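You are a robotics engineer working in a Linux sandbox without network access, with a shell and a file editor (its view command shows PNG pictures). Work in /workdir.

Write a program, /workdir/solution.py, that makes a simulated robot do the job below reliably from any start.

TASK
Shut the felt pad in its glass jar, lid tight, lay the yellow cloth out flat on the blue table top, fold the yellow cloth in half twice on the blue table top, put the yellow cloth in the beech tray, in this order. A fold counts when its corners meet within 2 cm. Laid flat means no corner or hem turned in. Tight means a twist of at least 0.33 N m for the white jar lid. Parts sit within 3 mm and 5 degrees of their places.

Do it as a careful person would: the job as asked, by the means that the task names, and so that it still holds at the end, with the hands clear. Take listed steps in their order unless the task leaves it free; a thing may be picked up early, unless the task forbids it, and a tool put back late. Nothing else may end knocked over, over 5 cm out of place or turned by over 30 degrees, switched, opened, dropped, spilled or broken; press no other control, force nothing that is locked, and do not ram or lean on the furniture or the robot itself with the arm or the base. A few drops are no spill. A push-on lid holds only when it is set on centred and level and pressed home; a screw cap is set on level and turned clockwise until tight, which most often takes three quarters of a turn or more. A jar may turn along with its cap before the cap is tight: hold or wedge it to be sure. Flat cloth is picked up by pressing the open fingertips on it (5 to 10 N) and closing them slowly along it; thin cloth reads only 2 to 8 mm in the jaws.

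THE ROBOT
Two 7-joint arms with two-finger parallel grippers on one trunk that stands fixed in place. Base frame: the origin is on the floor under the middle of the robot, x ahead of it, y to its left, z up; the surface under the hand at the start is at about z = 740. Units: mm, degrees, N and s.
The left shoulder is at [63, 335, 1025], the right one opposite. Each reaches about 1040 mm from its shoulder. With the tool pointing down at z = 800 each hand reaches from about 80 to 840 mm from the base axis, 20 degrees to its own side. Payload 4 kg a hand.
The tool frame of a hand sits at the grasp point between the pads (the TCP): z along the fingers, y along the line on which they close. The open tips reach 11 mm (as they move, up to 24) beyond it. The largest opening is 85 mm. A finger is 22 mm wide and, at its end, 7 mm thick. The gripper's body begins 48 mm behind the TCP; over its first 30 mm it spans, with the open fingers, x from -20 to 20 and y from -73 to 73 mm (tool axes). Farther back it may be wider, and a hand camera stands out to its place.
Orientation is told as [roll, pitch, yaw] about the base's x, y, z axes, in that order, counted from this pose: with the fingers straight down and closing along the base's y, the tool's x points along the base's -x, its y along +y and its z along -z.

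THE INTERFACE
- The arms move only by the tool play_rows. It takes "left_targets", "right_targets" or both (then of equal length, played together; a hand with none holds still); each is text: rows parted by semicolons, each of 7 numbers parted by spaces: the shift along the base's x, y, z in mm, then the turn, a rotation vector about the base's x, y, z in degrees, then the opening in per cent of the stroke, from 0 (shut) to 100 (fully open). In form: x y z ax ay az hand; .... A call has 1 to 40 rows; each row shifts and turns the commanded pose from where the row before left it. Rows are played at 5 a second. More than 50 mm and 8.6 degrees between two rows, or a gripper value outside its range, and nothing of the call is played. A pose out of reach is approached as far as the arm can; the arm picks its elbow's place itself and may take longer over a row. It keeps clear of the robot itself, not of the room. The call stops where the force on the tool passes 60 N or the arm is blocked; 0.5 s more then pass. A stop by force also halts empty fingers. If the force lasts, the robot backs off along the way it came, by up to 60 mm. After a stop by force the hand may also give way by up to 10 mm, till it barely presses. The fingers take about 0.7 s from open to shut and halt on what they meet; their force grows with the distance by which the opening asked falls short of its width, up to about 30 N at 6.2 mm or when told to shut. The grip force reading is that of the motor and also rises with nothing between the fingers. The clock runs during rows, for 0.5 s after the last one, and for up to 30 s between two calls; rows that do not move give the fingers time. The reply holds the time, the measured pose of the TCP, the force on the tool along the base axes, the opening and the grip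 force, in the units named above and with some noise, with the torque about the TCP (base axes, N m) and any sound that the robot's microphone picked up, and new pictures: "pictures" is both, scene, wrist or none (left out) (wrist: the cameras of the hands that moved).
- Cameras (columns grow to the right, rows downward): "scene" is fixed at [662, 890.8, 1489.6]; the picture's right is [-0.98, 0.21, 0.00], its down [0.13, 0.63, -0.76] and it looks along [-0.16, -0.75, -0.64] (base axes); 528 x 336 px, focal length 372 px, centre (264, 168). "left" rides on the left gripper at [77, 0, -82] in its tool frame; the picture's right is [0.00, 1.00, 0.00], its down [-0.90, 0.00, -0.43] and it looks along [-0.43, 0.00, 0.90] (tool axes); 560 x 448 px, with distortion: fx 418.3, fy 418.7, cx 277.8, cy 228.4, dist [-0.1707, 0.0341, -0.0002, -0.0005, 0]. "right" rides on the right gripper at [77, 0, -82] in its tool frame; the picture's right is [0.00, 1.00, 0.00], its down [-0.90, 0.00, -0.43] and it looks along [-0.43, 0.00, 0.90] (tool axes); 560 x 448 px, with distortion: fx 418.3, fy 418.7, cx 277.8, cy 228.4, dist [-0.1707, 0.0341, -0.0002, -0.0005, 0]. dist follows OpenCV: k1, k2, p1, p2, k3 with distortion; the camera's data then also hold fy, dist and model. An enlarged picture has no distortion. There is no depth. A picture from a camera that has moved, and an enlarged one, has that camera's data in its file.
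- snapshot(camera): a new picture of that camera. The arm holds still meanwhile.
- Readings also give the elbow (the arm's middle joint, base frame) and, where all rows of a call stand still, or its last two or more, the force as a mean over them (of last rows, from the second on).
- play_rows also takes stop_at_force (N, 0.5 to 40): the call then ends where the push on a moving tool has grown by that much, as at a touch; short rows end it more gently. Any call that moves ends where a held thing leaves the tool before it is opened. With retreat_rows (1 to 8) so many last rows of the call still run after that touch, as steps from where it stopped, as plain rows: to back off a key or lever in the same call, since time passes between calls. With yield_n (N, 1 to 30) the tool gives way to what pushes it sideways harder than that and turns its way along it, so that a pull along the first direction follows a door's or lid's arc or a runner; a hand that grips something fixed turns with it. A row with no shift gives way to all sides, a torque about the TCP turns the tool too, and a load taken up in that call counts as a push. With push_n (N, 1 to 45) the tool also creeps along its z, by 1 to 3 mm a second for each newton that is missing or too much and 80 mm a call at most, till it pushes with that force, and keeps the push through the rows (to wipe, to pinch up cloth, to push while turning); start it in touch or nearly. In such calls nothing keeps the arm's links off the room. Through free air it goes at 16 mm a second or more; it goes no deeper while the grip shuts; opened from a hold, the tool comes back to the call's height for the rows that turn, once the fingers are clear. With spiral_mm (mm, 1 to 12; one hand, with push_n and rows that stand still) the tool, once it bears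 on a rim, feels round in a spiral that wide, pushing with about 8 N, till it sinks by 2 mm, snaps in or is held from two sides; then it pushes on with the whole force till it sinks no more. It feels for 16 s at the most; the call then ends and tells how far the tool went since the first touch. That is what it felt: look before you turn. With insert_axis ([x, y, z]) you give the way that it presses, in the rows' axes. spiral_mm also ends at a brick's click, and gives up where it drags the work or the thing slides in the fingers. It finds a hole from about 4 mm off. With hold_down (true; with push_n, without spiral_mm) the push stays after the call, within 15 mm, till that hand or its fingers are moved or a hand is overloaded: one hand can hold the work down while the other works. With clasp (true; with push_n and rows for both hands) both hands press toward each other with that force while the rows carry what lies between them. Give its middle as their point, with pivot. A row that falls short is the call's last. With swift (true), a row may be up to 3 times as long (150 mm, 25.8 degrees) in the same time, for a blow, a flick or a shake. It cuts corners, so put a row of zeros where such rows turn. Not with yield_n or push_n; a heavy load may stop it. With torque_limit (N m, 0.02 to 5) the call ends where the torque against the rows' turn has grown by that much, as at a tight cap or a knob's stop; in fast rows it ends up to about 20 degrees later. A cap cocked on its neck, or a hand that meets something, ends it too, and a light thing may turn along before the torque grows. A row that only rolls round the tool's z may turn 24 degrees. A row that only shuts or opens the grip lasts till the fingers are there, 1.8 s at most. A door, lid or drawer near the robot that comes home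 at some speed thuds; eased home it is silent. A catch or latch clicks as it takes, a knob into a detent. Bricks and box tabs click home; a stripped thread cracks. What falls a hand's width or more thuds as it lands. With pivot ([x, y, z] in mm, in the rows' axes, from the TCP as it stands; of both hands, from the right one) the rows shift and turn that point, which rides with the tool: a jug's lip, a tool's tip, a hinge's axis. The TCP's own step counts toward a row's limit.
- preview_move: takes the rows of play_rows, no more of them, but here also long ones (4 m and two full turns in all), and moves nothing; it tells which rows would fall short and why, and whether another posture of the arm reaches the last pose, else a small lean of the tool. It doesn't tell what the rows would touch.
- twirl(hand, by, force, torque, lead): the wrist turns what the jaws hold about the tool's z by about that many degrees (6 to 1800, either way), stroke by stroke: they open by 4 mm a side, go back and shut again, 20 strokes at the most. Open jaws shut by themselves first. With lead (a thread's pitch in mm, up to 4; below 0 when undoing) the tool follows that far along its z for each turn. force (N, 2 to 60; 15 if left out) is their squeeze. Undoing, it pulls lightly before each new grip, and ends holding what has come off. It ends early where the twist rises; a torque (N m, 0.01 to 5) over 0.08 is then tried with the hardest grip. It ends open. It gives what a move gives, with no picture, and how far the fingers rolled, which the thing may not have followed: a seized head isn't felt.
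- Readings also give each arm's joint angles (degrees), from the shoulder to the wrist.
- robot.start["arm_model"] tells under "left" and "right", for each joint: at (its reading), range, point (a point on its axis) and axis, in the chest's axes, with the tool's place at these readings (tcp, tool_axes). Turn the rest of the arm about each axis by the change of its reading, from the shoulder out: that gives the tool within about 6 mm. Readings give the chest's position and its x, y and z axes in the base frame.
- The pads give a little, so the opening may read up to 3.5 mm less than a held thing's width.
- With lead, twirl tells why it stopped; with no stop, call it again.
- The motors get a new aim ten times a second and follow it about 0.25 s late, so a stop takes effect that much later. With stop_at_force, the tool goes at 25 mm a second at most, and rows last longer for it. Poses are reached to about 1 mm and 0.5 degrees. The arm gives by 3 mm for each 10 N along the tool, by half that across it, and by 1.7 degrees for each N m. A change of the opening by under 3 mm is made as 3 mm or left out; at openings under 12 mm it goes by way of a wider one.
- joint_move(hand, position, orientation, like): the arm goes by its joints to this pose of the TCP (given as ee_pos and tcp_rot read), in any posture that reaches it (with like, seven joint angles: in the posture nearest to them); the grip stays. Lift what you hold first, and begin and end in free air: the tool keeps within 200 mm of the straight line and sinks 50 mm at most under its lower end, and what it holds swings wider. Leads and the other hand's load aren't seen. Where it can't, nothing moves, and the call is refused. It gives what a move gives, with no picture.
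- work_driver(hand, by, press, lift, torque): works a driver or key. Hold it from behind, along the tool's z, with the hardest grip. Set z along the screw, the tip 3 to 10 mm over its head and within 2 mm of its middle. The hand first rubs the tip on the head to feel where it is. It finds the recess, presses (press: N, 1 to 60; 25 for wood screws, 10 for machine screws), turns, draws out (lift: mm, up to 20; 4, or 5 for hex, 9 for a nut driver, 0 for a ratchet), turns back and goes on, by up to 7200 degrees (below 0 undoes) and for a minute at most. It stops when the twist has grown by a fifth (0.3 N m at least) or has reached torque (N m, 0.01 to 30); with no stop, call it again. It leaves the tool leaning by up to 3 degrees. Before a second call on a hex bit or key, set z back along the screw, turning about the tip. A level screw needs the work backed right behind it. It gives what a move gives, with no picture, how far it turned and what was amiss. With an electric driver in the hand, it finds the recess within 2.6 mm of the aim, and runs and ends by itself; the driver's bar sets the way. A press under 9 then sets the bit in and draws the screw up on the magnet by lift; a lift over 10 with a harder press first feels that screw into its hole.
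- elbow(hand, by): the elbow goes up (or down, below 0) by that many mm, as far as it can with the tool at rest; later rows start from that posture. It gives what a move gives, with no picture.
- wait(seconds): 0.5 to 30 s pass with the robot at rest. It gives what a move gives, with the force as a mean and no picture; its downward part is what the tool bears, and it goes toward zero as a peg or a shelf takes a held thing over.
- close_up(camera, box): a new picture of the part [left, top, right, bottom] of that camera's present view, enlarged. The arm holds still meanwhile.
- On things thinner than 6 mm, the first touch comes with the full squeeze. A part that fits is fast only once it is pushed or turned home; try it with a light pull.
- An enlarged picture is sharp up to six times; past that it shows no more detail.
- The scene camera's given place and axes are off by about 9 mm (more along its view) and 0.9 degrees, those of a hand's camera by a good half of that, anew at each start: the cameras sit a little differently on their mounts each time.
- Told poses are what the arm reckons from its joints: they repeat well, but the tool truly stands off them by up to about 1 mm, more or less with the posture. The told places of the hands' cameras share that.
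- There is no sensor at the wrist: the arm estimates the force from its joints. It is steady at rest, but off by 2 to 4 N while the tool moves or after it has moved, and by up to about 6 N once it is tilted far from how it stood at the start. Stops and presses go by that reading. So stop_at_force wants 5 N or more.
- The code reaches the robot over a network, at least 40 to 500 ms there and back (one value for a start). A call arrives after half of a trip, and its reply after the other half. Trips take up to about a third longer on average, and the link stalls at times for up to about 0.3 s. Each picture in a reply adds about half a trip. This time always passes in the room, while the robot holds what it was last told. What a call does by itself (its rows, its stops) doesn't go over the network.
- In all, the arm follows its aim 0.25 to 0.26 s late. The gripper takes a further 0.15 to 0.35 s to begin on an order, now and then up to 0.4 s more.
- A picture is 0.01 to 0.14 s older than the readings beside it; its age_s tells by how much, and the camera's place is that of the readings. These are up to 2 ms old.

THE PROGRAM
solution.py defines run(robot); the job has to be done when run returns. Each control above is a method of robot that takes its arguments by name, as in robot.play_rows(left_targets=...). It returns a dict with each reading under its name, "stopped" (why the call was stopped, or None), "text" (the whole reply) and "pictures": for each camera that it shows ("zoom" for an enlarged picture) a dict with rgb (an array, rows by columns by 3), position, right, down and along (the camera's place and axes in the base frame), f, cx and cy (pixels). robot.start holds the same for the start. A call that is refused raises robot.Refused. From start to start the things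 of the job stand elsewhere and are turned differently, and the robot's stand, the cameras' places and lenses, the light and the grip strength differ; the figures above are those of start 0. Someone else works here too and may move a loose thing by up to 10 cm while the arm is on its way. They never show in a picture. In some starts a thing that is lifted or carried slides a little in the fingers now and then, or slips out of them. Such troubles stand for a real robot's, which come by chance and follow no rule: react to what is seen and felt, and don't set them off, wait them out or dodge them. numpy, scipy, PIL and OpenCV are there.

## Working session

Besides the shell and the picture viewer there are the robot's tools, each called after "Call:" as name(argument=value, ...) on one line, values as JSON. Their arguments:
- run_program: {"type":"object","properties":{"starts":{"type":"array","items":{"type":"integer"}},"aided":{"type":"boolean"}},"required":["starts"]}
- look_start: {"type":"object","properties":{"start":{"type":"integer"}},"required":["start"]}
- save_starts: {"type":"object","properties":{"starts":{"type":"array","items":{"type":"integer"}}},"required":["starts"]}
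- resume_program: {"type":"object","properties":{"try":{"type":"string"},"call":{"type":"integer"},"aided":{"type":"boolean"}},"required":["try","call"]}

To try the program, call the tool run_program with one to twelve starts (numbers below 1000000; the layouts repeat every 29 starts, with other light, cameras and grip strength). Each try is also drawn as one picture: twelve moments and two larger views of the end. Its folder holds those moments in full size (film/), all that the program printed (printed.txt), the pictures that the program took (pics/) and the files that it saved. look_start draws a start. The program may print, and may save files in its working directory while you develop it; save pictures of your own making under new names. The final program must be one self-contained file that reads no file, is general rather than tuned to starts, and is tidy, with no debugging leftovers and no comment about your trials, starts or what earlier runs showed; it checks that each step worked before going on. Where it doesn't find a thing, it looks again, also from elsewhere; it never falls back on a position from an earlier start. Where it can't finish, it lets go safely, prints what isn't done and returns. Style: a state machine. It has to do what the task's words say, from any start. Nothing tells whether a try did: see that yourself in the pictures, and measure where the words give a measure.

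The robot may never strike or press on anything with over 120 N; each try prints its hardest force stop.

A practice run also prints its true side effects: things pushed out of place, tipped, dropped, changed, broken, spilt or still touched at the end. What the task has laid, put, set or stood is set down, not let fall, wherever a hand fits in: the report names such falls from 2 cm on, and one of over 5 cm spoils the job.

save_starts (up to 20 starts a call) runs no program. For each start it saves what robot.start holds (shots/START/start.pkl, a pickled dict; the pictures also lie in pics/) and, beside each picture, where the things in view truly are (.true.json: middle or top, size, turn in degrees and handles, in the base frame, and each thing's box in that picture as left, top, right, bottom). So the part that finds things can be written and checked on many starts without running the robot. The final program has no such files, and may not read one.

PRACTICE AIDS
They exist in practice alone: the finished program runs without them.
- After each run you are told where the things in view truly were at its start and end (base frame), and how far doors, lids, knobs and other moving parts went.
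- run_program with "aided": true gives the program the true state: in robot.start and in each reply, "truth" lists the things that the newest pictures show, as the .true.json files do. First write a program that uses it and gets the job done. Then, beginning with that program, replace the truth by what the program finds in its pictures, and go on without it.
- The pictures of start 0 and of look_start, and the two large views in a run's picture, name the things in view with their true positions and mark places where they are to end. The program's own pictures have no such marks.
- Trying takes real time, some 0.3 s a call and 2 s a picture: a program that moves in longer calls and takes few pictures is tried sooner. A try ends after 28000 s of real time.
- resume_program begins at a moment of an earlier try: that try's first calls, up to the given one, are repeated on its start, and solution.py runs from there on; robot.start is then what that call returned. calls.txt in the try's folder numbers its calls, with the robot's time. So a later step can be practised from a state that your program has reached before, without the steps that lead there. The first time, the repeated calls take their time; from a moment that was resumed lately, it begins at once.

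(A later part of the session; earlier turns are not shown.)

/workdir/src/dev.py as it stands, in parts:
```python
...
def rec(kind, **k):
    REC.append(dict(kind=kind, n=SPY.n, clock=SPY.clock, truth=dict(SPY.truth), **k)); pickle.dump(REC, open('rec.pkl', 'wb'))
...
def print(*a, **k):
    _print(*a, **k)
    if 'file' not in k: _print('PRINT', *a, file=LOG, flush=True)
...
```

```bash
cd /workdir; sed -n 298,324p src/d_plan.py; cat src/f_jar.py; cat src/dev.py | head -150; cat src/exp23.py
```

```text
def whole_lay(zone, corners, span):
    """The lay for cloth that is held by both ends of one edge, which is to leave it flat."""
    width = min(CLOTH, key=lambda side: abs(side - norm(corners[0].point - corners[1].point)))
    return Lay(zone, CLOTH.sum() - width, max(width, span), corners[0].outer + PINCH + 9.0, span, flip=100.0, inland=80.0,
               landing=HEM_OUT)


def edge_costs(table, zone):
    """The bearings that the edges of a flat cloth face, and what it costs to lay the cloth out by each edge."""
    corners, found = Patch(zone.point(0.0, -15.0), zone.u, CLOTH / 2).corners, []
    for k in range(4):
        ends = side_corners(corners, k)
        plans = plans_to_lay(table, zone, Outline.through(corners), ends, whole_lay(zone, ends, TAUT),
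                             lambda plan: None if plan.flipped else 0.0)
        found.append((bearing(-ends[0].inward), next((plan.cost for plan in plans), 450.0)))
    return np.transpose(found)


def middle_line(corners, crease=None, trail=None):
    """The two ends of the line that halves the first side of a rectangle and the opposite one, to be pinched astride.
    If the cloth has a crease toward some way, its layers are loose at the other end. What an unfolded cloth lacks of its
    length lies in ripples, mostly toward the hem that led the way along its trail."""
    ends, side = np.array([corners[:2].mean(0), corners[2:].mean(0)]), unit(corners[1] - corners[0])
    if crease is None and trail is not None:
        ends += np.outer(0.35 * np.maximum(0.0, FLAT[0] - 4.0 - sides_of(corners)[::2]), side * (side @ trail))
    along = unit(ends[1] - ends[0])


# ---------------------------------------------------------------- the jar

ON_RIM = TOP + 76.0  # the TCP's level when the lid that it holds sits level on the jar
ON_LID = TOP + 73.0  # and for gripping the lid once it is screwed down


class JarWork:
    """One hand, the worker, moves the round things; the other holds the jar while its lid is tightened."""

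    def __init__(self, cell):
        self.cell, self.arms = cell, cell.arms
        self.hand = cell.nearer(np.mean(list(cell.places.values()), axis=0))

    def grips(self, disc, xy, tilts, z=None):
        """The best pose for the worker on a round thing at xy, leaning only about the line on which the fingers close."""
        way = azimuth(self.hand, xy)
        offers = [Pose(at(xy, (z or disc.grip) + 11.0 * abs(ray(tilt)[1]) * (disc is LID)), way + spin_by,
                       ray(way + spin_by) * tilt, 3.0 * abs(tilt) + abs(spin_by) / 30.0)
                  for spin_by in range(-135, 136, 15) for tilt in tilts]
        return self.cell.table((disc,), cloth=True).first(self.hand, offers, opening(disc))

    def take(self, disc, tilts=(0.0,)):
        """Grips the thing, after a last look from just above it."""
        cell, side = self.cell, self.hand
        for _ in range(4):
            pose = self.grips(disc, cell.places[disc], tilts)
            if pose is None or not cell.travel({side: pose.raised(95.0)}, pictures="wrist"):
                raise Trouble(f"the {disc.name} can't be gripped where it is")
            if cell.spot(disc, cell.view(side)) > 8.0:
                continue
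            pose = replace(pose, p=at(cell.places[disc], pose.p[2]))
            self.arms.go({side: [Step(pose.raised(TOP + disc.height + 28.0 - pose.p[2]), opening(disc), rows=3), Step(rows=2)]},
                         pictures="wrist")
            if cell.spot(disc, cell.view(side)) < 7.0:
                break
        else:
            raise Trouble(f"the {disc.name} does not keep still")
        if self.arms.play({side: [Step(pose, speed=100.0)]}, stop_at_force=8.0) or self.arms.pose(side).p[2] > pose.p[2] + 2.5:
            raise Trouble(f"the fingers met something on the way to the {disc.name}")
        self.arms.play({side: [Step(gap=disc.squeeze, rows=5, ramp=True), Step(rows=2)]})
        self.check_hold(disc)

    def check_hold(self, disc):
        if not disc.squeeze + 1.0 < self.arms.gap(self.hand) < 2.0 * disc.radius + 4.0 or (
                self.arms.gap(self.hand) < 1.5 * disc.radius):
            raise Trouble(f"the {disc.name} is not in the fingers")

    def heights(self, disc, points):
        """How far the thing has to be lifted at each of the points to clear the others."""
        things = self.cell.table((disc,), cloth=True).things
        near = cdist(points, things[:, :2]) < things[:, 3] + disc.radius + 22.0
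        return np.where(near, things[:, 2] - TOP + 14.0, 8.0).max(1, initial=8.0)

    def carry(self, disc, goal, pictures="none"):
        """Takes the held thing to the goal, no higher than it has to be."""
        side, start = self.hand, self.arms.pose(self.hand)
        parts = np.linspace(0.0, 1.0, 2 + int(norm(goal.p[:2] - start.p[:2]) / 22.0))
        points = start.p[:2] + parts[:, None] * (goal.p[:2] - start.p[:2])
        lifts = ndimage.maximum_filter1d(self.heights(disc, points), 3)
        steps = []
        for part, xy, lift in zip(parts, points, lifts):
            heading = azimuth(side, xy) + spin(side, start) + part * (spin(side, goal) - spin(side, start))
            steps.append(Step(Pose(at(xy, start.p[2] + lift), heading, turned(start.lean, heading - start.heading)), speed=150.0))
        self.arms.go({side: steps + [Step(goal, speed=150.0), Step(rows=2)]}, pictures=pictures)
        self.check_hold(disc)

    def set_down(self, disc, xy):
        """Carries the held thing to xy and stands it on the top."""
        side, held = self.hand, self.arms.pose(self.hand)
        goal = self.grips(disc, xy, (held.lean @ ray(held.heading),))
        if goal is None:
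            raise Trouble(f"the {disc.name} can't be set down")
        self.carry(disc, goal.raised(8.0))
        self.arms.play({side: [Step(goal.raised(-1.5), speed=60.0)]}, stop_at_force=6.0)
        self.cell.places[disc] = xy
        self.release(disc)

    def release(self, disc):
        self.arms.play({self.hand: [Step(gap=opening(disc), rows=5, ramp=True), Step(rows=1),
                                    Step(self.arms.pose(self.hand).raised(95.0), speed=150.0)]})

    def spots(self, disc, wish):
        """Free places on the top for the thing, in the order of the wish, and of the way there being low and short."""
        cell, here = self.cell, self.cell.places[disc]
        things = cell.table((disc,), cloth=True).things
        spots = cell.top.grid(20.0, -disc.radius - 10.0).reshape(-1, 2)
        room = (cdist(spots, things[:, :2]) - things[:, 3]).min(1, initial=500.0) - disc.radius
        spots = spots[(room > 28.0) & np.array([cell.tray.margin(xy) < 0.0 for xy in spots])]
        climbs = [self.heights(disc, np.linspace(here, xy, 12)[2:]).max() for xy in spots]
        return spots[np.argsort([wish(xy) + 0.3 * norm(xy - here) + 4.0 * climb for xy, climb in zip(spots, climbs)])]

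    def move(self, disc, fits, wish=lambda xy: 0.0):
        """Moves the thing to the best free place that fits. Tells whether there was one."""
        pose = self.grips(disc, self.cell.places[disc], TILTS)
        if pose is None:
            return False
        tilt = pose.lean @ ray(pose.heading)
        xy = next((xy for xy in self.spots(disc, wish) if fits(xy) and self.grips(disc, xy, (tilt,))), None)
        if xy is None:
            return False
        self.take(disc, (tilt,))
        self.set_down(disc, xy)
        return True

    def fetch(self, disc):
        """Brings the thing to where it can be gripped from straight above, if it isn't there. Tells whether it is now."""
        def upright(xy):
            return self.grips(disc, xy, (0.0,)) is not None

        return upright(self.cell.places[disc]) or self.move(disc, upright, lambda xy: 8.0 * strain(self.hand, xy))

    def holding(self, xy):
        """Poses for tightening a jar at xy: the worker's on the lid, and the other hand's round the glass; or None."""
        holder, way = OTHER[self.hand], azimuth(OTHER[self.hand], xy)
        if strain(self.hand, xy) > 6.0 or strain(holder, xy) > 66.0 or self.cell.top.local(xy)[1] > self.cell.top.half[1] - 135.0:
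            return None
        table = self.cell.table(tuple(self.cell.places), cloth=True)
        for off in (0.0, 12.0, -12.0, 24.0, -24.0, 36.0, -36.0, 48.0, -48.0):
            heading = way + off
            hold = Pose(at(xy - 6.0 * ray(heading), TOP + 32.0), heading, ray(heading) * 71.0)
            turns = [Pose(at(xy, ON_LID), heading + k) for k in (-24.0, 0.0, 24.0)]
            way_in = [hold, hold.shifted(-35.0 * hold.axes[:, 2]), backed_off(hold), backed_off(hold).raised(110.0)]
            (holds, low), (_, high) = table.possible(holder, way_in, STROKE), table.possible(self.hand, turns, STROKE)
            if len(holds) == len(way_in) and len(high) == len(turns) and arm_gaps(low, high, tips=False).min() > 0.0:
                return turns[1], hold
        return None

    def stand_jar(self, jar):
        """Sees to it that the jar stands where both hands can work on it. Tells whether it does."""
        return bool(self.holding(self.cell.places[jar])) or self.move(jar, self.holding)

    def bring_over_jar(self, disc, z, spin_by):
        """Carries the held thing to just short of the jar, looks where that stands, and returns the pose over it."""
        cell, side = self.cell, self.hand
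        way = azimuth(side, cell.places[JAR])
        offers = [Pose(at(cell.places[JAR] - 85.0 * ray(way + turn), disc.grip + 16.0), way + turn, cost=abs(turn - spin_by))
                  for turn in range(-135, 136, 15)]
        table = cell.table((disc,), cloth=True)
        peek = next(filter(None, (table.first(side, [pose.raised(lift) for pose in offers
                                                     if self.heights(disc, pose.p[None, :2])[0] <= lift + 16.0], 2.0 * disc.radius)
                                  for lift in (0.0, 60.0, 90.0))), None)
        if peek is None:
            raise Trouble("there is no room beside the jar")
        self.carry(disc, peek, pictures="wrist")
        xy, score = find_disc(cell.view(side), JAR, cell.top, cell.places[JAR], 22.0, least=0.4)
        if score < SHOWN[JAR]:
            self.give_up(disc, "the jar is not where it was")
        cell.places[JAR] = xy
        over = replace(peek, p=at(cell.places[JAR], z))
        self.arms.go({side: [Step(peek.raised(max(0.0, disc.grip + 72.0 - peek.p[2])), speed=150.0),
                             Step(over.raised(max(disc.grip + 72.0, peek.p[2]) - z), speed=150.0), Step(rows=2)]}, pictures="wrist")
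        return over

    def give_up(self, disc, why):
        """Stands the held thing on the top again, well away from the jar."""
        side, jar = self.hand, self.cell.places[JAR]
        self.cell.places[disc] = self.arms.pose(side).p[:2]
        spots = self.spots(disc, lambda xy: 8.0 * strain(side, xy) + 2.0 * max(0.0, 165.0 - norm(xy - jar)))
        self.set_down(disc, next(xy for xy in spots if self.grips(disc, xy, (0.0,))))
        raise Trouble(why)

    def pad_is_in(self):
        places = self.cell.places
        return norm(places[PAD] - places[JAR]) < 16.0

    def put_pad_in(self):
        """The fingers are too wide for the jar's mouth, so they let go of the pad at the rim."""
        cell, side = self.cell, self.hand
        self.take(PAD)
        over = self.bring_over_jar(PAD, TOP + 83.0, 0.0)
        if find_disc(cell.view(side), JAR, cell.top, cell.places[JAR], 4.0)[1] < 0.4 * SHOWN[JAR]:
            self.give_up(PAD, "the jar is not under the pad")
        self.arms.play({side: [Step(over, speed=100.0)]}, stop_at_force=6.0)
        self.arms.play({side: [Step(gap=46.0, rows=4, ramp=True), Step(rows=2), Step(self.arms.pose(side).raised(60.0))]})
        cell.places[PAD] = cell.places[JAR]
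        view = cell.look(side, at(cell.places[JAR], JAR.level), 240.0)
        cell.spot(JAR, view)
        cell.spot(PAD, view)

    def screw_lid_on(self):
        """Sets the lid on level and turns it clockwise till the jar turns along."""
        cell, arms, side = self.cell, self.arms, self.hand
        self.take(LID)
        over = self.bring_over_jar(LID, ON_RIM, 90.0)
        touched = arms.play({side: [Step(over.raised(-5.0), speed=60.0)]}, stop_at_force=6.0)
        if arms.pose(side).p[2] > ON_RIM + 2.0:
            arms.play({side: [Step(rows=3)]}, push_n=8.0, spiral_mm=4.0)
        if not touched or arms.pose(side).p[2] > ON_RIM + 2.5:
            arms.go({side: [Step(over.raised(25.0), speed=100.0)]})
            self.give_up(LID, "the lid did not sit level on the jar")
        cell.places = {SHUT_JAR: cell.places[JAR]}
        way, left_to_turn = azimuth(side, over.p), 430.0
        while left_to_turn > 20.0:
            pose = arms.pose(side)
            turn = min(left_to_turn, spin(side, pose) + 140.0)
            stopped = arms.play({side: [Step(replace(pose, heading=pose.heading - turn))]}, push_n=10.0, torque_limit=0.45)
            left_to_turn = 0.0 if stopped else left_to_turn - turn
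            if left_to_turn > 20.0:
                again = Pose(at(arms.pose(side).p, ON_LID + 1.0), way + min(140.0, left_to_turn - 130.0))
                arms.play({side: [Step(gap=74.0, rows=4, ramp=True), Step(rows=1)]})
                arms.go({side: [Step(again), Step(gap=0.0, rows=4, ramp=True), Step(rows=2)]})
        self.release(LID)

    def tighten(self, twist):
        """Turns the lid stroke by stroke, with the jar held, till it resists. Tells whether it does."""
        cell, arms, side, holder = self.cell, self.arms, self.hand, OTHER[self.hand]
        on_lid, hold = self.holding(cell.places[SHUT_JAR])
        before, over = cell.places[SHUT_JAR], on_lid.raised(130.0)
        cell.retire()
        arms.swing(holder, backed_off(hold).raised(110.0))
        try:
            arms.go({holder: [Step(backed_off(hold), STROKE, speed=150.0)]})
            arms.go({side: cell.top.way(side, arms.pose(side), over.shifted(at(-40.0 * ray(over.heading), 0.0))) + [Step(rows=2)]})
            if cell.spot(SHUT_JAR, cell.view(side)) > 12.0:
                raise Trouble("the jar has been moved")
            on_lid, hold = (pose.shifted(at(cell.places[SHUT_JAR] - before, 0.0)) for pose in (on_lid, hold))
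            if arms.play({holder: [Step(hold, speed=100.0)]}, stop_at_force=9.0):
                raise Trouble("the holding hand met something")
            arms.play({holder: [Step(gap=0.0, rows=6, ramp=True), Step(rows=2)]})
            if not 52.0 < arms.gap(holder) < 62.0:
                raise Trouble("the jar is not in the holding hand")
            return self.strokes(on_lid, twist)
        finally:
            arms.play({side: [Step(gap=STROKE, rows=4, ramp=True), Step(cell.top.clear(side, arms.pose(side)), speed=150.0)]})
            cell.retire([side])
            arms.play({holder: [Step(gap=STROKE, rows=5, ramp=True), Step(rows=1), Step(backed_off(hold), speed=100.0),
                                Step(backed_off(hold).raised(110.0))]})
            arms.swing(holder, cell.top.rest(holder))

    def strokes(self, on_lid, twist):
        """The lid is tight when two strokes in a row meet this twist at once."""
        arms, side = self.arms, self.hand
        first, last = (replace(on_lid, heading=on_lid.heading + turn) for turn in (22.0, -22.0))
        arms.go({side: [Step(first.raised(130.0), 74.0), Step(first.raised(25.0))]})
        if arms.play({side: [Step(first, speed=100.0)]}, stop_at_force=8.0):
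            raise Trouble("the fingers met something on the way to the lid")
        firm = 0
        for _ in range(14):
            arms.play({side: [Step(gap=0.0, rows=4, ramp=True), Step(rows=3)]})
            self.check_hold(LID)
            stopped = arms.play({side: [Step(last, rows=14)]}, torque_limit=twist) or ""
            firm = firm + 1 if "torque" in stopped and abs(wrap(arms.pose(side).heading - first.heading)) < 14.0 else 0
            if firm == 2:
                return True
            arms.go({side: [Step(gap=74.0, rows=4, ramp=True), Step(rows=1), Step(first)]})
        return False

    def park(self):
        """Stands the shut jar at the left end of the top, out of the cloth's way."""
        top = self.cell.top

        def at_end(xy):
            return top.local(xy)[0] < 55.0 - top.half[0]

        if at_end(self.cell.places[SHUT_JAR]):
            return True
        for tilt in TILTS[::2]:
            xy = next((xy for xy in self.spots(SHUT_JAR, lambda xy: -0.5 * abs(top.local(xy)[1]))
                       if at_end(xy) and self.grips(SHUT_JAR, xy, (tilt,))), None)
            if xy is not None and self.grips(SHUT_JAR, self.cell.places[SHUT_JAR], (tilt,)):
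                self.take(SHUT_JAR, (tilt,))
                self.set_down(SHUT_JAR, xy)
                return True
        return False


TILTS = (0.0, 5.0, 10.0, 15.0, 20.0, 25.0, 30.0, 35.0, 40.0)


def opening(disc):
    return min(2.0 * disc.radius + 20.0, STROKE)


def backed_off(pose):
    return pose.shifted(-70.0 * pose.axes[:, 2])


# ================================================================ dev only
import os, time, json, pickle, sys, traceback
LOG = open('log.txt', 'w')
START = int(os.path.basename(os.getcwd()).split('start')[-1]) if 'start' in os.path.basename(os.getcwd()) else -1
np.set_printoptions(precision=1, suppress=True, linewidth=200)
def log(*a): print(*a, file=LOG, flush=True)
class Enough(BaseException): pass
class Spy:
    def __init__(s, robot):
        s._r = robot; s.start = robot.start; s.Refused = robot.Refused; s.n = 0; s.truth = {}; s.t0 = time.time(); s.clock = 0
        s._see(robot.start)
    def _see(s, r):
        for x in r.get('truth') or []: s.truth[x['name']] = x
    def __getattr__(s, name):
        def f(**k):
            s.n += 1
            who = '<'.join([fr.name for fr in traceback.extract_stack()[::-1] if fr.name not in ('f', 'w', 'call', 'play', 'go', 'can_play', '<genexpr>', '<listcomp>', '<dictcomp>')][:2])
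            opt = {a: b for a, b in k.items() if not a.endswith('_targets') and (a, b) != ('pictures', 'none') and a != 'insert_axis'}
            try: r = getattr(s._r, name)(**k)
            except s.Refused as e:
                log(f'[{s.n}] {name} {who} {opt} REFUSED {e}'); s.n -= 1; raise
            if name == 'preview_move':
                if 'fall short' in r['text']: log(f'[{s.n}] PREVIEW {who}', r['text'].replace('\n', ' | ').replace('hand would fall short', '').replace('; another posture of the arm reaches the last pose', '')[:230])
                return r
            s._see(r); s.clock = r.get('clock') or s.clock
            hands = [h for h in SIDES if h + '_targets' in k or k.get('hand') == h]
            n = max([k[h + '_targets'].count(';') + 1 for h in SIDES if h + '_targets' in k], default=0)
            o = f"[{s.n}] {r.get('clock')}s {name if name != 'play_rows' else str(n) + 'r'} {who} {opt if opt and name != 'joint_move' else ''}"
            if 'left_ee_pos' in r:
                for h in hands:
                    P = read_pose(r, h)
                    o += f" |{h[0]} {P.p} h{P.heading:.0f} l{P.lean.round().astype(int)} F{np.array(r[h+'_contact_force'])} Mz{r[h+'_moment'][2]} gap {r[h+'_finger_gap']}/{r[h+'_grasp_force']:.0f}"
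            extra = [l for l in r['text'].split('\n') if l.strip() and not l.startswith(('left_', 'right_', 'clock', 'chest', 'taken')) and 'joints allow' not in l]
            if extra and name not in ('snapshot', 'close_up'): o += '\n      ! ' + ' | '.join(extra)[:260]
            log(o)
            return r
        return f
SPY = None; REC = []; JOB = None
LIMIT = float(os.environ.get('LIMIT', 0)) or None
def tcloth():
    c = SPY.truth.get('yellow cloth')
    if not c: return None
    q = np.array(c['own_corners']); d = cdist(q, q)
    return f"open {c['lies_open']} top {c['top_z']} q {q.astype(int).tolist()} sides {[int(d[i, (i + 1) % 4]) for i in range(4)]} diag {int(d[0, 2])},{int(d[1, 3])}"
def tthing(n):
    t = SPY.truth.get(n)
    return t and f"{n[-3:]} {t['centre']} yaw {t['yaw']} tilt {t['tilt']}"
NAMES = {'jar': 'glass jar', 'pad': 'felt pad', 'lid': 'white jar lid', 'shut jar': 'white jar lid'}
def hook(owner, name, after=None, before=None):
    f = owner[name] if isinstance(owner, dict) else getattr(owner, name)
    def w(*a, **k):
        if before: before(*a, **k)
        r = f(*a, **k)
        if after: after(r, *a, **k)
        return r
    if isinstance(owner, dict): owner[name] = w
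    else: setattr(owner, name, w)
def rec(kind, **k):
    REC.append(dict(kind=kind, n=SPY.n, clock=SPY.clock, truth=dict(SPY.truth), **k)); pickle.dump(REC, open('rec.pkl', 'wb'))
def err(disc, xy):
    t = SPY.truth.get(NAMES[disc.name]); return t and (xy - np.array(t['centre'][:2]))
LAST = {}
def _view(r, cell, cam): LAST['view'] = dict(picture=r.picture, mount=cell.mounts[cam].copy(), cast=np.array(cell.casts[cam]), cam=cam)
def _look(o, cloth, *a):
    c = o.corners(); T = cloth.cell.top
    log(f'  LOOK share {o.share:.3f} whole {o.whole} flat {is_flat(o)} sides {sides_of(c).round()} miss {cloth.folded and round(min(999, cloth.folded.miss(o)))} TRUE', tcloth())
    px = View(LAST['view']['picture'], LAST['view']['mount']).pixels(np.column_stack([o.points, np.full(len(o.points), TOP)]))
    box = np.clip([*px.min(0) - 25, *px.max(0) + 25], 0, [560, 448, 560, 448]).astype(int).tolist()
    zoom = SPY.close_up(camera=LAST['view']['cam'], box=box)['pictures']['zoom']
    rec('look', zoom=zoom, points=o.points, view=LAST['view'], top=(T.centre, T.u, T.half), trail=cloth.trail, size=cloth.folded and ((360, 180) if len(cloth.folded.sides) == 2 else (187, 177)), crease=cloth.folded and cloth.folded.crease, sides=cloth.folded and cloth.folded.sides, tray=(cloth.cell.tray.centre, cloth.cell.tray.u))
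def _pinch(cloth, p):
    T = cloth.cell.top; fold = not next(iter(p.carry.holds.values())).gather
    log('  PLAN', f"fold {fold} span {p.carry.span:.0f}->{p.lay.span} cost {p.cost:.0f} turn {p.carry.turn:.0f}{' flip' * (p.flipped and not fold)}{' whole' * p.lay.whole} way {wrap(bearing(p.lane.way)-bearing(T.u)):.0f} edge {T.local(p.lane.edge).astype(int)}",
        ' '.join(f"{s[0]}{T.local(h.point).astype(int)} cl{wrap(bearing(h.closing)-bearing(T.u)):.0f} tilt{norm(h.lean):.0f}" for s, h in p.carry.holds.items()))
    rec('plan', holds={s: (h.point, h.closing) for s, h in p.carry.holds.items()}, edge=p.lane.edge, way=p.lane.way, fold=fold, span=p.lay.span, cost=p.cost, turn=p.carry.turn)
BASE = 0
def plain(x):
    import dataclasses
    if isinstance(x, Disc): return ('Disc', x.name)
    if dataclasses.is_dataclass(x): return ('DC', type(x).__name__, {f.name: plain(getattr(x, f.name)) for f in dataclasses.fields(x)})
    if isinstance(x, dict): return {plain(k): plain(v) for k, v in x.items()}
    return x
def fancy(x):
    if isinstance(x, tuple) and len(x) and isinstance(x[0], str) and x[0] == 'Disc': return {d.name: d for d in SHOWN}[x[1]]
    if isinstance(x, tuple) and len(x) and isinstance(x[0], str) and x[0] == 'DC': return globals()[x[1]](**fancy(x[2]))
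    if isinstance(x, dict): return {fancy(k): fancy(v) for k, v in x.items()}
    return x
STATES = {}
def save_state(job, name):
    import copy
    own = lambda o, skip: {k: v for k, v in vars(o).items() if k not in skip}
    STATES[SPY.n + BASE] = copy.deepcopy(plain(dict(state=name, cell=own(job.cell, ('arms',)), asked=job.cell.arms.asked, hand=job.jar and job.jar.hand,
                         cloth=own(job.cloth, ('cell', 'arms')), job=own(job, ('cell', 'cloth', 'jar')))))
    pickle.dump(STATES, open('states.pkl', 'wb'))
def load_state(robot, run, n):
    global BASE
    BASE = n; S = fancy(pickle.load(open(f'/workdir/runs/{run}/states.pkl', 'rb'))[n]); job = Job(robot)
    vars(job.cell).update(S['cell']); vars(job.cloth).update(S['cloth']); vars(job).update(S['job']); job.cell.arms.asked = S['asked']
    job.tries = dict.fromkeys(Job.TRIES, 0)
    if S['hand']: job.jar = JarWork(job.cell); job.jar.hand = S['hand']
    job.state = S['state']; return job, S['state']
def _state(name):
    def before(job):
        log(f'STATE {name} n={SPY.n + BASE} t={SPY.clock} real={time.time() - SPY.t0:.0f}')
        save_state(job, name)
        if STOP(name, SPY.clock): raise Enough()
    return before
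STOP = lambda name, clock: clock > 660
for _n in Job.TRIES:
    if hasattr(Job, _n): hook(Job, _n, before=_state(_n))
hook(Cell, 'view', _view)
hook(globals(), 'edge_costs', lambda r, T, z: log('  EDGES', dict(zip(wrap(r[0] - bearing(T.u)).round().tolist(), r[1].round().tolist()))))
hook(Cell, 'search', lambda r, c, discs: log('  SEARCH', r, 'top', c.top.centre, f'{bearing(c.top.u):.1f}', c.top.half, 'tray', c.tray and (c.tray.centre, round(bearing(c.tray.u))), (SPY.truth.get('beech tray') or {}).get('centre'), (SPY.truth.get('beech tray') or {}).get('yaw'), {d.name: err(d, xy) for d, xy in c.places.items()}))
hook(globals(), 'find_disc', lambda r, v, d, t, near=None, within=130., least=1., tray=None: within < 30 and log(f'  DISC {d.name} within {within} score {r[1]:.2f} err', err(d, r[0])))
hook(Cell, 'spot', lambda r, c, d, *a: log(f'  SPOT {d.name} gone {r:.1f} err', err(d, c.places[d]), *[tthing(n) for n in ('glass jar', 'white jar lid') if d is SHUT_JAR]))
hook(Cell, 'calibrate', lambda r, c, side, known: log('  CAL', side, c.mounts[side][:3], np.array2string(c.mounts[side][3:], precision=2), 'err', err(JAR, c.places[JAR])))
hook(ClothWork, 'look', _look)
hook(ClothWork, 'lay_down', before=_pinch)
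hook(globals(), 'routes_to_tow', lambda r, T, o, cr, f: log('  STOW', len(r), r and (list(r[0][0]), len(r[0][1]), 'turn', round(wrap(bearing(r[0][2]) - bearing(cr))))))
hook(ClothWork, 'sweep', before=lambda c, cs, o: (log('  SWEEP', len(cs), [round(o.depth(x.point)) for x in cs]), rec('sweep', at=[x.point for x in cs])))
hook(ClothWork, 'pull', lambda r, c, o: (log('  PULL', r), r and rec('sweep', at=[])))
hook(Arms, 'twisted', lambda r, a, s: log('  JOINTS', s, r, a.reply[s + '_joint angles']))
hook(ClothWork, 'slide', lambda r, c, o, d: log('  SLIDE', r, c.cell.top.local(c.cell.top.centre + d)))
hook(ClothWork, 'stretch', lambda r, c, p: log(f'  STRETCH {p.carry.span:.0f} -> {p.carry.span * p.carry.spread:.0f}'))
_print = print
def print(*a, **k):
    _print(*a, **k)
    if 'file' not in k: _print('PRINT', *a, file=LOG, flush=True)
_run = run
def main(robot): _run(robot)
def run(robot):
    global SPY
    SPY = Spy(robot)
    try: main(SPY)
    except Enough: log('ENOUGH')
    except Exception: log(traceback.format_exc()); print('EXC')
    log('END', SPY.clock, f'real {time.time() - SPY.t0:.0f}')

STOP = lambda name, clock: name in ('flatten', 'unfold') and clock > 1600
MODE = dict(tags=(), pics=())
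def PEEKAT(c, tag):
    A = c.arms
    if tag not in MODE['tags'] + MODE['pics']: return
    if tag in MODE['pics']:
        cv2.imwrite(f'my_{SPY.n:03d}_{tag}.png', np.vstack([SPY.snapshot(camera=s)['pictures'][s]['rgb'][:, :, ::-1] for s in SIDES]))
    else: SPY.snapshot(camera='scene')
    log('   now', tag, *[f"{s[0]} {A.gap(s)}/{A.grip(s):.0f}" for s in SIDES], tcloth())
def _lay(c, p):
    MODE.update(tags=('hung', 'landed') if p.lay.folding else (), pics=('tent',))
hook(ClothWork, 'lay_down', before=_lay)
hook(ClothWork, 'tow', before=lambda *a: MODE.update(tags=('shut', 'opened')))
hook(ClothWork, 'sweep', before=lambda *a: MODE.update(tags=()))
def _true_redo(self, o, limit):
    who = sys._getframe(1).f_code.co_name
    q = np.array(SPY.truth['yellow cloth']['own_corners'], float); D = np.sort(cdist(q, q)[np.triu_indices(4, 1)])
    return who == 'check' or (D[1] > 20 and self.cloth.folded.miss(o) > limit if who == 'second_fold' else D[-1] > 28 and self.cloth.folded.miss(o) > limit)
Job.worth_redoing = _true_redo
```

```bash
cd /workdir; ls runs | grep ^077; python tools/f5.py 077 2>&1 | tail -30; python tools/f6.py 077 2>&1 | tail -60
```

```text
077_start204
077_start205
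077_start207
077_start209
077_start212
077_start213
077_start216
077_start219
077_start221
077_start223
077_start224
077_start225
03 062_start102 len 352 pre 35 | WU 10 37 UU 25 WW 28 max 37 turn 21 way 22 gaps 2.9 4.3 0 40
03 062_start105 len 358 pre 16 | WU 9 8 UU 12 WW 11 max 18 turn -0 way 0 gaps 3.6 4.3 0 40
03 062_start112 len 356 pre 7 | WU 24 5 UU 7 WW 20 max 24 turn 22 way 22 gaps 2.7 4.6 0 40
03 062_start88 len 355 pre 6 | WU 19 5 UU 6 WW 17 max 21 turn -0 way 0 gaps 4.9 3.0 40 0
03 062_start95 len 354 pre 5 | WU 10 4 UU 11 WW 5 max 13 turn 44 way 45 gaps 2.1 4.8 0 40
03 068_start119 len 349 pre 126 | WU 7 9 UU 12 WW 6 max 15 turn 22 way 22 gaps 3.3 5.2 0 40
03 068_start122 len 358 pre 11 | WU 15 8 UU 14 WW 8 max 21 turn -0 way 0 gaps 5.2 3.2 40 0
03 068_start135 len 356 pre 3 | WU 9 5 UU 34 WW 29 max 38 turn -0 way -180 gaps 2.9 4.0 0 40
03 071_start122 len 358 pre 11 | WU 20 7 UU 26 WW 11 max 30 turn -0 way 0 gaps 4.3 3.2 40 0
03 072_start122 len 358 pre 11 | WU 15 5 UU 30 WW 16 max 30 turn -0 way 0 gaps 4.1 3.2 24 0
03 074_start150 len 356 pre 7 | WU 8 16 UU 17 WW 6 max 18 turn 0 way 0 gaps 6.5 5.1 0 8
03 076_start200 len 356 pre 7 | WU 55 13 UU 90 WW 57 max 98 turn 0 way 0 gaps 0.0 1.6 16 0
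03 077_start204 len 355 pre 5 | WU 13 13 UU 15 WW 9 max 21 turn 1 way 0 gaps 3.6 2.7 16 0
03 077_start205 len 355 pre 10 | WU 153 180 UU 50 WW 88 max 230 turn 43 way -45 gaps 2.5 1.6 0 0
03 077_start205 len 358 pre 16 | WU 26 17 UU 44 WW 60 max 60 turn 46 way -45 gaps 4.3 4.0 0 0
03 077_start207 len 349 pre 25 | WU 26 15 UU 6 WW 21 max 26 turn -24 way 0 gaps 2.9 3.6 32 0
03 077_start212 len 356 pre 26 | WU 30 25 UU 25 WW 9 max 33 turn 0 way 0 gaps 2.9 3.1 0 8
03 077_start212 len 356 pre 12 | WU 12 19 UU 14 WW 3 max 19 turn -0 way 0 gaps 1.6 2.9 0 8
03 077_start213 len 353 pre 13 | WU 105 97 UU 23 WW 10 max 105 turn 23 way 22 gaps 2.5 3.6 0 24
03 077_start216 len 353 pre 13 | WU 113 198 UU 11 WW 85 max 198 turn 1 way 0 gaps 2.2 2.5 0 16
03 077_start216 len 358 pre 15 | WU 32 25 UU 15 WW 3 max 32 turn 45 way -45 gaps 3.6 2.9 0 0
03 077_start219 len 316 pre 10 | WU 24 3 UU 42 WW 20 max 44 turn -4 way 0 gaps 7.3 3.1 0 24
03 077_start221 len 354 pre 4 | WU 10 12 UU 10 WW 2 max 13 turn -0 way 0 gaps 3.8 3.2 0 24
03 077_start221 len 357 pre 3 | WU 8 15 UU 13 WW 2 max 15 turn 0 way 0 gaps 4.8 3.2 0 24
03 077_start223 len 355 pre 11 | WU 21 14 UU 29 WW 34 max 45 turn -7 way 68 gaps 4.0 4.3 0 0
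03 077_start224 len 355 pre 6 | WU 14 14 UU 55 WW 53 max 64 turn 1 way 0 gaps 3.2 3.5 0 8
03 077_start224 len 356 pre 6 | WU 291 189 UU 88 WW 73 max 291 turn -68 way 22 gaps 2.3 2.0 0 24
03 077_start224 len 357 pre 9 | WU 18 21 UU 16 WW 15 max 27 turn -0 way 0 gaps 2.9 4.1 0 8
03 077_start224 len 357 pre 5 | WU 12 22 UU 7 WW 5 max 22 turn 1 way 0 gaps 2.9 3.5 0 8
03 077_start225 len 354 pre 77 | WU 56 28 UU 6 WW 40 max 57 turn -20 way 0 gaps 3.1 3.6 40 0
077_start204 489 first pre W-U 3 -0 lenW-U 2 | U(2,-4,z11) W(-9,-3,z5) U(10,4,z1) W(-3,3,z1) max 21
077_start204 509       pre W-U 3 -0 lenW-U 2 | U(23,7,z12) W(-14,-7,z11) U(1,0,z7) W(-9,0,z7) max 39
077_start207 397 first pre W-U 13 7 lenW-U -17 | W(7,-15,z4) U(-1,9,z3) W(-9,-1,z3) U(4,7,z1) max 26
077_start207 420       pre W-U 13 7 lenW-U -17 | W(11,-13,z10) U(-4,7,z9) W(-6,-1,z9) U(-0,7,z7) max 25
077_start212 365 first pre W-U -3 -0 lenW-U 8 | U(10,0,z26) W(-11,5,z5) W(-12,-3,z2) U(13,-2,z1) max 33
077_start212 783 first pre W-U 8 1 lenW-U 2 | U(2,5,z10) W(-6,-1,z4) W(-8,-3,z3) U(11,-0,z1) max 19
077_start212 804       pre W-U 8 1 lenW-U 2 | U(11,2,z17) W(-8,-1,z11) W(-10,-1,z9) U(8,0,z7) max 23
077_start216 307 first pre W-U 3 -1 lenW-U 4 | U(14,5,z16) W(-14,-3,z2) W(-12,-5,z1) U(12,3,z1) max 32
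077_start219 401 first pre W-U 6 -1 lenW-U 8 | U(-12,-9,z2) W(2,3,z1) W(-12,-11,z1) U(22,17,z1) max 44
077_start221 229 first pre W-U 0 -1 lenW-U 2 | U(1,1,z9) W(-5,-1,z2) W(-3,-2,z1) U(7,2,z1) max 13
077_start221 250       pre W-U 0 -1 lenW-U 2 | U(6,-1,z15) W(-5,-2,z9) W(-4,-0,z7) U(3,4,z7) max 13
077_start221 416 first pre W-U 1 1 lenW-U -3 | U(1,-1,z9) W(-4,-2,z3) U(8,6,z2) W(-4,-2,z1) max 15
077_start221 437       pre W-U 1 1 lenW-U -3 | U(-2,-1,z14) W(-3,-1,z9) U(8,3,z7) W(-3,-2,z7) max 13
077_start223 314 first pre W-U -1 4 lenW-U 3 | U(19,5,z14) W(-23,-9,z7) W(10,1,z4) U(-7,3,z1) max 45
077_start224 254 first pre W-U 1 -1 lenW-U 7 | U(10,6,z4) W(-10,-4,z3) W(-6,-2,z2) U(6,1,z1) max 22
077_start224 551 first pre W-U 1 3 lenW-U 5 | U(9,9,z10) W(-10,5,z2) U(9,-4,z1) W(-8,-10,z1) max 27
077_start224 572       pre W-U 1 3 lenW-U 5 | U(13,5,z16) W(-9,2,z10) U(6,3,z10) W(-10,-10,z7) max 29
```

```bash
cd /workdir; cat src/c_shape.py; sed -n '/def look_at_cloth/,$p' src/e_cell.py; cat tools/f6.py
```

```text
def find_tray(view, table):
    """The tray by its rim, or None if it does not show whole."""
    xy = table.grid(2.0, 30.0)
    wood = ndimage.binary_fill_holes(view.sample(view.wooden, xy, TRAY_RIM) > 0.5)
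    found = blobs(cv2.morphologyEx(wood.astype(np.uint8), cv2.MORPH_OPEN,
                                   cv2.getStructuringElement(cv2.MORPH_ELLIPSE, (31, 31))))
    tray = Patch.around(xy[found[0][:, 1], found[0][:, 0]]) if found else None
    return replace(tray, half=TRAY_HALF) if tray and np.abs(tray.half - TRAY_HALF).max() < 15.0 else None


@dataclass
class Corner:
    """A place on the cloth's outline to take it by: the way along the line to be held, the way into the cloth,
    and the best angle between the latter and the line on which the fingers close. The fingers stand `inset` along
    that line, the outer one `outer` into the cloth. An `exact` pinch can't be turned or shifted to fit.
    Folded cloth has several `layers`, which are `loose` where no crease joins them. The hand may `roll` as it closes."""
    point: np.ndarray
    along: np.ndarray
    inward: np.ndarray
    angle: float = 0.0
    inset: float = 9.0
    outer: float = 7.0
    exact: bool = False
    layers: int = 1
    loose: bool = False
    roll: float = 0.0


@dataclass
class Outline:
    """The cloth's outline, anticlockwise at steps of 2 mm, and whether all of it showed."""
    points: np.ndarray
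    whole: bool = True

    @staticmethod
    def through(points, whole=True):
        points = np.vstack([points, points[:1]])
        lengths = np.concatenate([[0.0], np.cumsum(np.linalg.norm(np.diff(points, axis=0), axis=1))])
        marks = np.arange(0.0, lengths[-1], 2.0)
        return Outline(np.column_stack([np.interp(marks, lengths, points[:, k]) for k in (0, 1)]), whole)

    @staticmethod
    def find(view, table, level=TOP + 2.0):
        xy = table.grid(1.0, 60.0)
        yellow = ndimage.binary_closing(view.yellow, iterations=2)
        yellow &= ndimage.binary_dilation(ndimage.binary_erosion(yellow, iterations=2), iterations=5)
        found = blobs(view.sample(yellow, xy, level) > 0.5, least=2500)
        if not found:
            return None
        rows, columns = found[0][::-1, 1], found[0][::-1, 0]
        hidden = view.sample(ndimage.binary_dilation(view.hidden, iterations=3), xy[rows, columns][None], level)[0] > 0
        on_top = (np.abs(table.local(xy[rows, columns])) < table.half - 8.0).all(1)
        points = ndimage.gaussian_filter1d(xy[rows, columns], 1.2, axis=0, mode="wrap")
        return Outline.through(points, not (hidden & on_top).any())

    @property
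    def share(self):
        """The part of the cloth's full area that the outline encloses."""
        return cv2.contourArea(self.points.astype(np.float32)) / CLOTH.prod()

    @property
    def middle(self):
        moments = cv2.moments(self.points.astype(np.float32))
        return np.array([moments["m10"], moments["m01"]]) / moments["m00"]

    def depth(self, xy):
        """How far inside of the outline a place lies."""
        return cv2.pointPolygonTest(self.points.astype(np.float32), (float(xy[0]), float(xy[1])), True)

    def stretch(self, index, sense, start, end):
        """The points from start to end mm on from the index, forward (sense 1) or back (sense -1)."""
        return self.points[(index + sense * np.arange(int(start / 2), int(end / 2) + 1)) % len(self.points)]

    def way(self, index, sense, start=6.0, end=36.0):
        """The way that the outline takes from the index."""
        run = self.stretch(index, sense, start, end)
        return unit(run[len(run) // 2:].mean(0) - run[:len(run) // 2].mean(0))

    def angle(self, index):
        """The inner angle of the outline at the index."""
        return (bearing(self.way(index, -1)) - bearing(self.way(index, 1))) % 360.0

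    def tips(self, reach=7, apart=17):
        """The indices of the outline's outer corners, judged over `reach` steps to each side and so many steps apart."""
        before, after = self.points - np.roll(self.points, reach, 0), np.roll(self.points, -reach, 0) - self.points
        turns = wrap(np.degrees(np.arctan2(after[:, 1], after[:, 0]) - np.arctan2(before[:, 1], before[:, 0])))
        return np.flatnonzero((turns > 25.0) & (turns == ndimage.maximum_filter1d(turns, apart, mode="wrap")))

    def stagger(self, corner):
        """How far apart the tips of the layers show round this corner of a folded cloth."""
        tips = self.points[self.tips(3, 7)]
        tips = tips[np.linalg.norm(tips - corner, axis=1) < 70.0]
        return cdist(tips, tips).max() if len(tips) else np.inf

    def straight(self, index, sense):
        """For how many mm the outline runs on from the index without a bend."""
        run = self.stretch(index, sense, 0.0, 410.0) - self.points[index]
        bows = np.abs(run @ left_of(units(run).T)) * (np.arange(len(run))[:, None] <= np.arange(len(run)))
        bent = bows.max(0) > 4.0 + 0.035 * np.linalg.norm(run, axis=1)
        return 2.0 * (np.argmax(bent) - 1 if bent.any() else len(run) - 1)

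    def corner(self, first, second):
        """The corner that points out between two ways at right angles, by the stretches of outline next to it."""
        index = int((self.points @ (first + second)).argmax())
        near = self.stretch(index, 1, -40.0, 40.0)
        return first * np.percentile(near @ first, 88) + second * np.percentile(near @ second, 88)

    def corners(self):
        """The four corners of a roughly square-cornered outline, anticlockwise, starting with a long side."""
        box = Patch.around(self.points)
        return np.array([self.corner(box.u * i, box.v * j) for i, j in ((-1, -1), (1, -1), (1, 1), (-1, 1))])


def sides_of(corners):
    return np.linalg.norm(np.roll(corners, -1, 0) - corners, axis=1)


def side_corners(corners, k):
    """The two corners of the side from the k-th corner of a rectangle to the next."""
    along = unit(corners[(k + 1) % 4] - corners[k])
    return [Corner(corners[k], along, left_of(along)), Corner(corners[(k + 1) % 4], -along, left_of(along))]
    def look_at_cloth(self, near, level, closely):
        """The cloth's whole outline, seen from above, and if wished enlarged; it is looked for round `near` first."""
        side, best = self.nearer(near), None
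        for hand, distance, spin_by in ((side, 620.0, 0.0), (side, 680.0, 0.0), (side, 680.0, 40.0), (OTHER[side], 680.0, 0.0)):
            view = self.look(hand, at(near, TOP), distance, spin_by=spin_by, aim=(20.0, 0.0), slant=8.0)
            outline = view and Outline.find(view, self.top, level)
            if outline:
                best, near = outline, Patch.around(outline.points).centre
                if outline.whole:
                    best = closely and Outline.find(self.enlarged(hand, view, outline), self.top, level) or outline
                    break
        if best is None:
            self.survey()
            best = self.outline
        if best is None:
            raise Trouble("the cloth does not show")
        self.outline = best
        return best

    def look_at_tray(self):
        view = self.look(self.nearer(self.tray.centre), at(self.tray.centre, TOP), 560.0, slant=8.0)
        tray = view and find_tray(view, self.top)
        if tray:
            self.tray = tray
        else:
            self.survey()

    def let_go(self):
        """Sets down whatever the hands may hold, opens them and takes them up."""
        arms = self.arms
        shut = [side for side in SIDES if arms.asked[side] < arms.gap(side) - 1.0]
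        if shut and self.top:
            inward = max(60.0 - self.top.half[1] - self.top.local(arms.pose(side).p)[1] for side in shut)
            if inward > 45.0:
                arms.play({side: [Step(arms.pose(side).shifted(at(self.top.v * (inward + 60.0), 0.0)), speed=100.0)] for side in shut})
            for side in shut:
                pose = arms.pose(side)
                arms.play({side: [Step(pose.raised(min(0.0, TOP + 27.0 - pose.p[2])), speed=100.0)]}, stop_at_force=7.0)
        arms.play({side: [Step(gap=min(STROKE, max(arms.gap(side) + 22.0, PINCH)), rows=5, ramp=True)] for side in SIDES})
        low = [side for side in SIDES if arms.pose(side).p[2] < TRAVEL]
        if low:
            arms.play({side: [Step(arms.pose(side).shifted(-45.0 * arms.pose(side).axes[:, 2] + 10.0 * UP), speed=100.0),
                              Step(arms.pose(side).shifted(-45.0 * arms.pose(side).axes[:, 2] + 110.0 * UP))] for side in low})
# fold-2 corner offsets in the frame of the fold (a: toward the crease, b: toward the side with the cloth's own corners)
import sys,glob,pickle,numpy as np
for d in sorted(sum([glob.glob(f'/workdir/runs/{a}*') for a in sys.argv[1:]],[])):
    try: R=pickle.load(open(d+'/rec.pkl','rb'))
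    except Exception: continue
    pre=None; way=None; n=0
    for r in R:
        if r['kind']=='plan':
            way=r['way'] if r['fold'] else None; n=n+1 if r['fold'] else 0; plan=r; first=True
        if r['kind']!='look' or 'yellow cloth' not in r['truth'] or way is None: continue
        q=np.array(r['truth']['yellow cloth']['own_corners'],float); D=np.linalg.norm(q[:,None]-q,axis=2)
        if D.max()>300:
            a=0; b=int(np.argsort(D[0])[1]); c,e=[i for i in range(4) if i not in(a,b)]
            if abs(c-a)%2==0: c,e=e,c
            i=[a,b,c,e] if q[a,2]+q[c,2]>=q[b,2]+q[e,2] else [b,a,e,c]
            cr=way; pre=(i,max(D[i[0],i[2]],D[i[1],i[3]]),[(q[i[1]]-q[i[0]])[:2]@cr,(q[i[3]]-q[i[2]])[:2]@cr],D[i[1],i[3]]-D[i[0],i[2]])
        elif pre and pre[1]<365 and D.max()<45:
            i=pre[0]; cr=r.get('crease'); cr=way if cr is None else cr; side=np.array([-cr[1],cr[0]]); side*=np.sign(side@(q[:,:2].mean(0)-r['points'].mean(0))); ax=np.array([cr,side])
            if first: order=np.argsort(-q[:,2]); 
            Q=q[:,:2]@ax.T; Q-=Q.mean(0)
            nm={i[0]:'U',i[1]:'W',i[2]:'U',i[3]:'W'}
            print(d.split('/')[-1],r['n'],'first' if first else '     ',f'pre W-U {pre[2][0]:.0f} {pre[2][1]:.0f} lenW-U {pre[3]:.0f} |',' '.join(f'{nm[k]}({Q[k,0]:.0f},{Q[k,1]:.0f},z{q[k,2]-740:.0f})' for k in order),f'max {D.max():.0f}'); first=False
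```

```bash
cd /workdir; ls runs/077_start224 | head -30; python - <<'E'
import pickle,glob,cv2,numpy as np
R=pickle.load(open('runs/077_start221/rec.pkl','rb'))
print([r for r in R if r['kind']=='look'][-1]['truth']['yellow cloth'])
fs=sorted(glob.glob('runs/077_*/my_*_tent.png'));print(len(fs));print('\n'.join(fs))
E
```

```text
calls.txt
film
film.png
log.txt
my_237_tent.png
my_400_tent.png
my_534_tent.png
my_691_tent.png
pics
printed.txt
rec.pkl
solution.py
states.pkl
{'name': 'yellow cloth', 'centre': [706.0, 123.0, 743.0], 'corners': [[533.0, 297.0, 741.0], [543.0, -54.0, 744.0], [830.0, -52.0, 741.0], [833.0, 296.0, 741.0]], 'top_z': 771.0, 'own_corners': [[533.0, 297.0, 741.0], [543.0, -54.0, 744.0], [795.0, -48.0, 744.0], [797.0, 297.0, 741.0]], 'lies_open': 0.79}
20
runs/077_start204/my_472_tent.png
runs/077_start205/my_250_tent.png
runs/077_start205/my_273_tent.png
runs/077_start205/my_588_tent.png
runs/077_start207/my_380_tent.png
runs/077_start212/my_347_tent.png
runs/077_start212/my_766_tent.png
runs/077_start213/my_357_tent.png
runs/077_start216/my_289_tent.png
runs/077_start216/my_728_tent.png
runs/077_start219/my_361_tent.png
runs/077_start219/my_384_tent.png
runs/077_start221/my_212_tent.png
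runs/077_start221/my_399_tent.png
runs/077_start223/my_297_tent.png
runs/077_start224/my_237_tent.png
runs/077_start224/my_400_tent.png
runs/077_start224/my_534_tent.png
runs/077_start224/my_691_tent.png
runs/077_start225/my_509_tent.png
```

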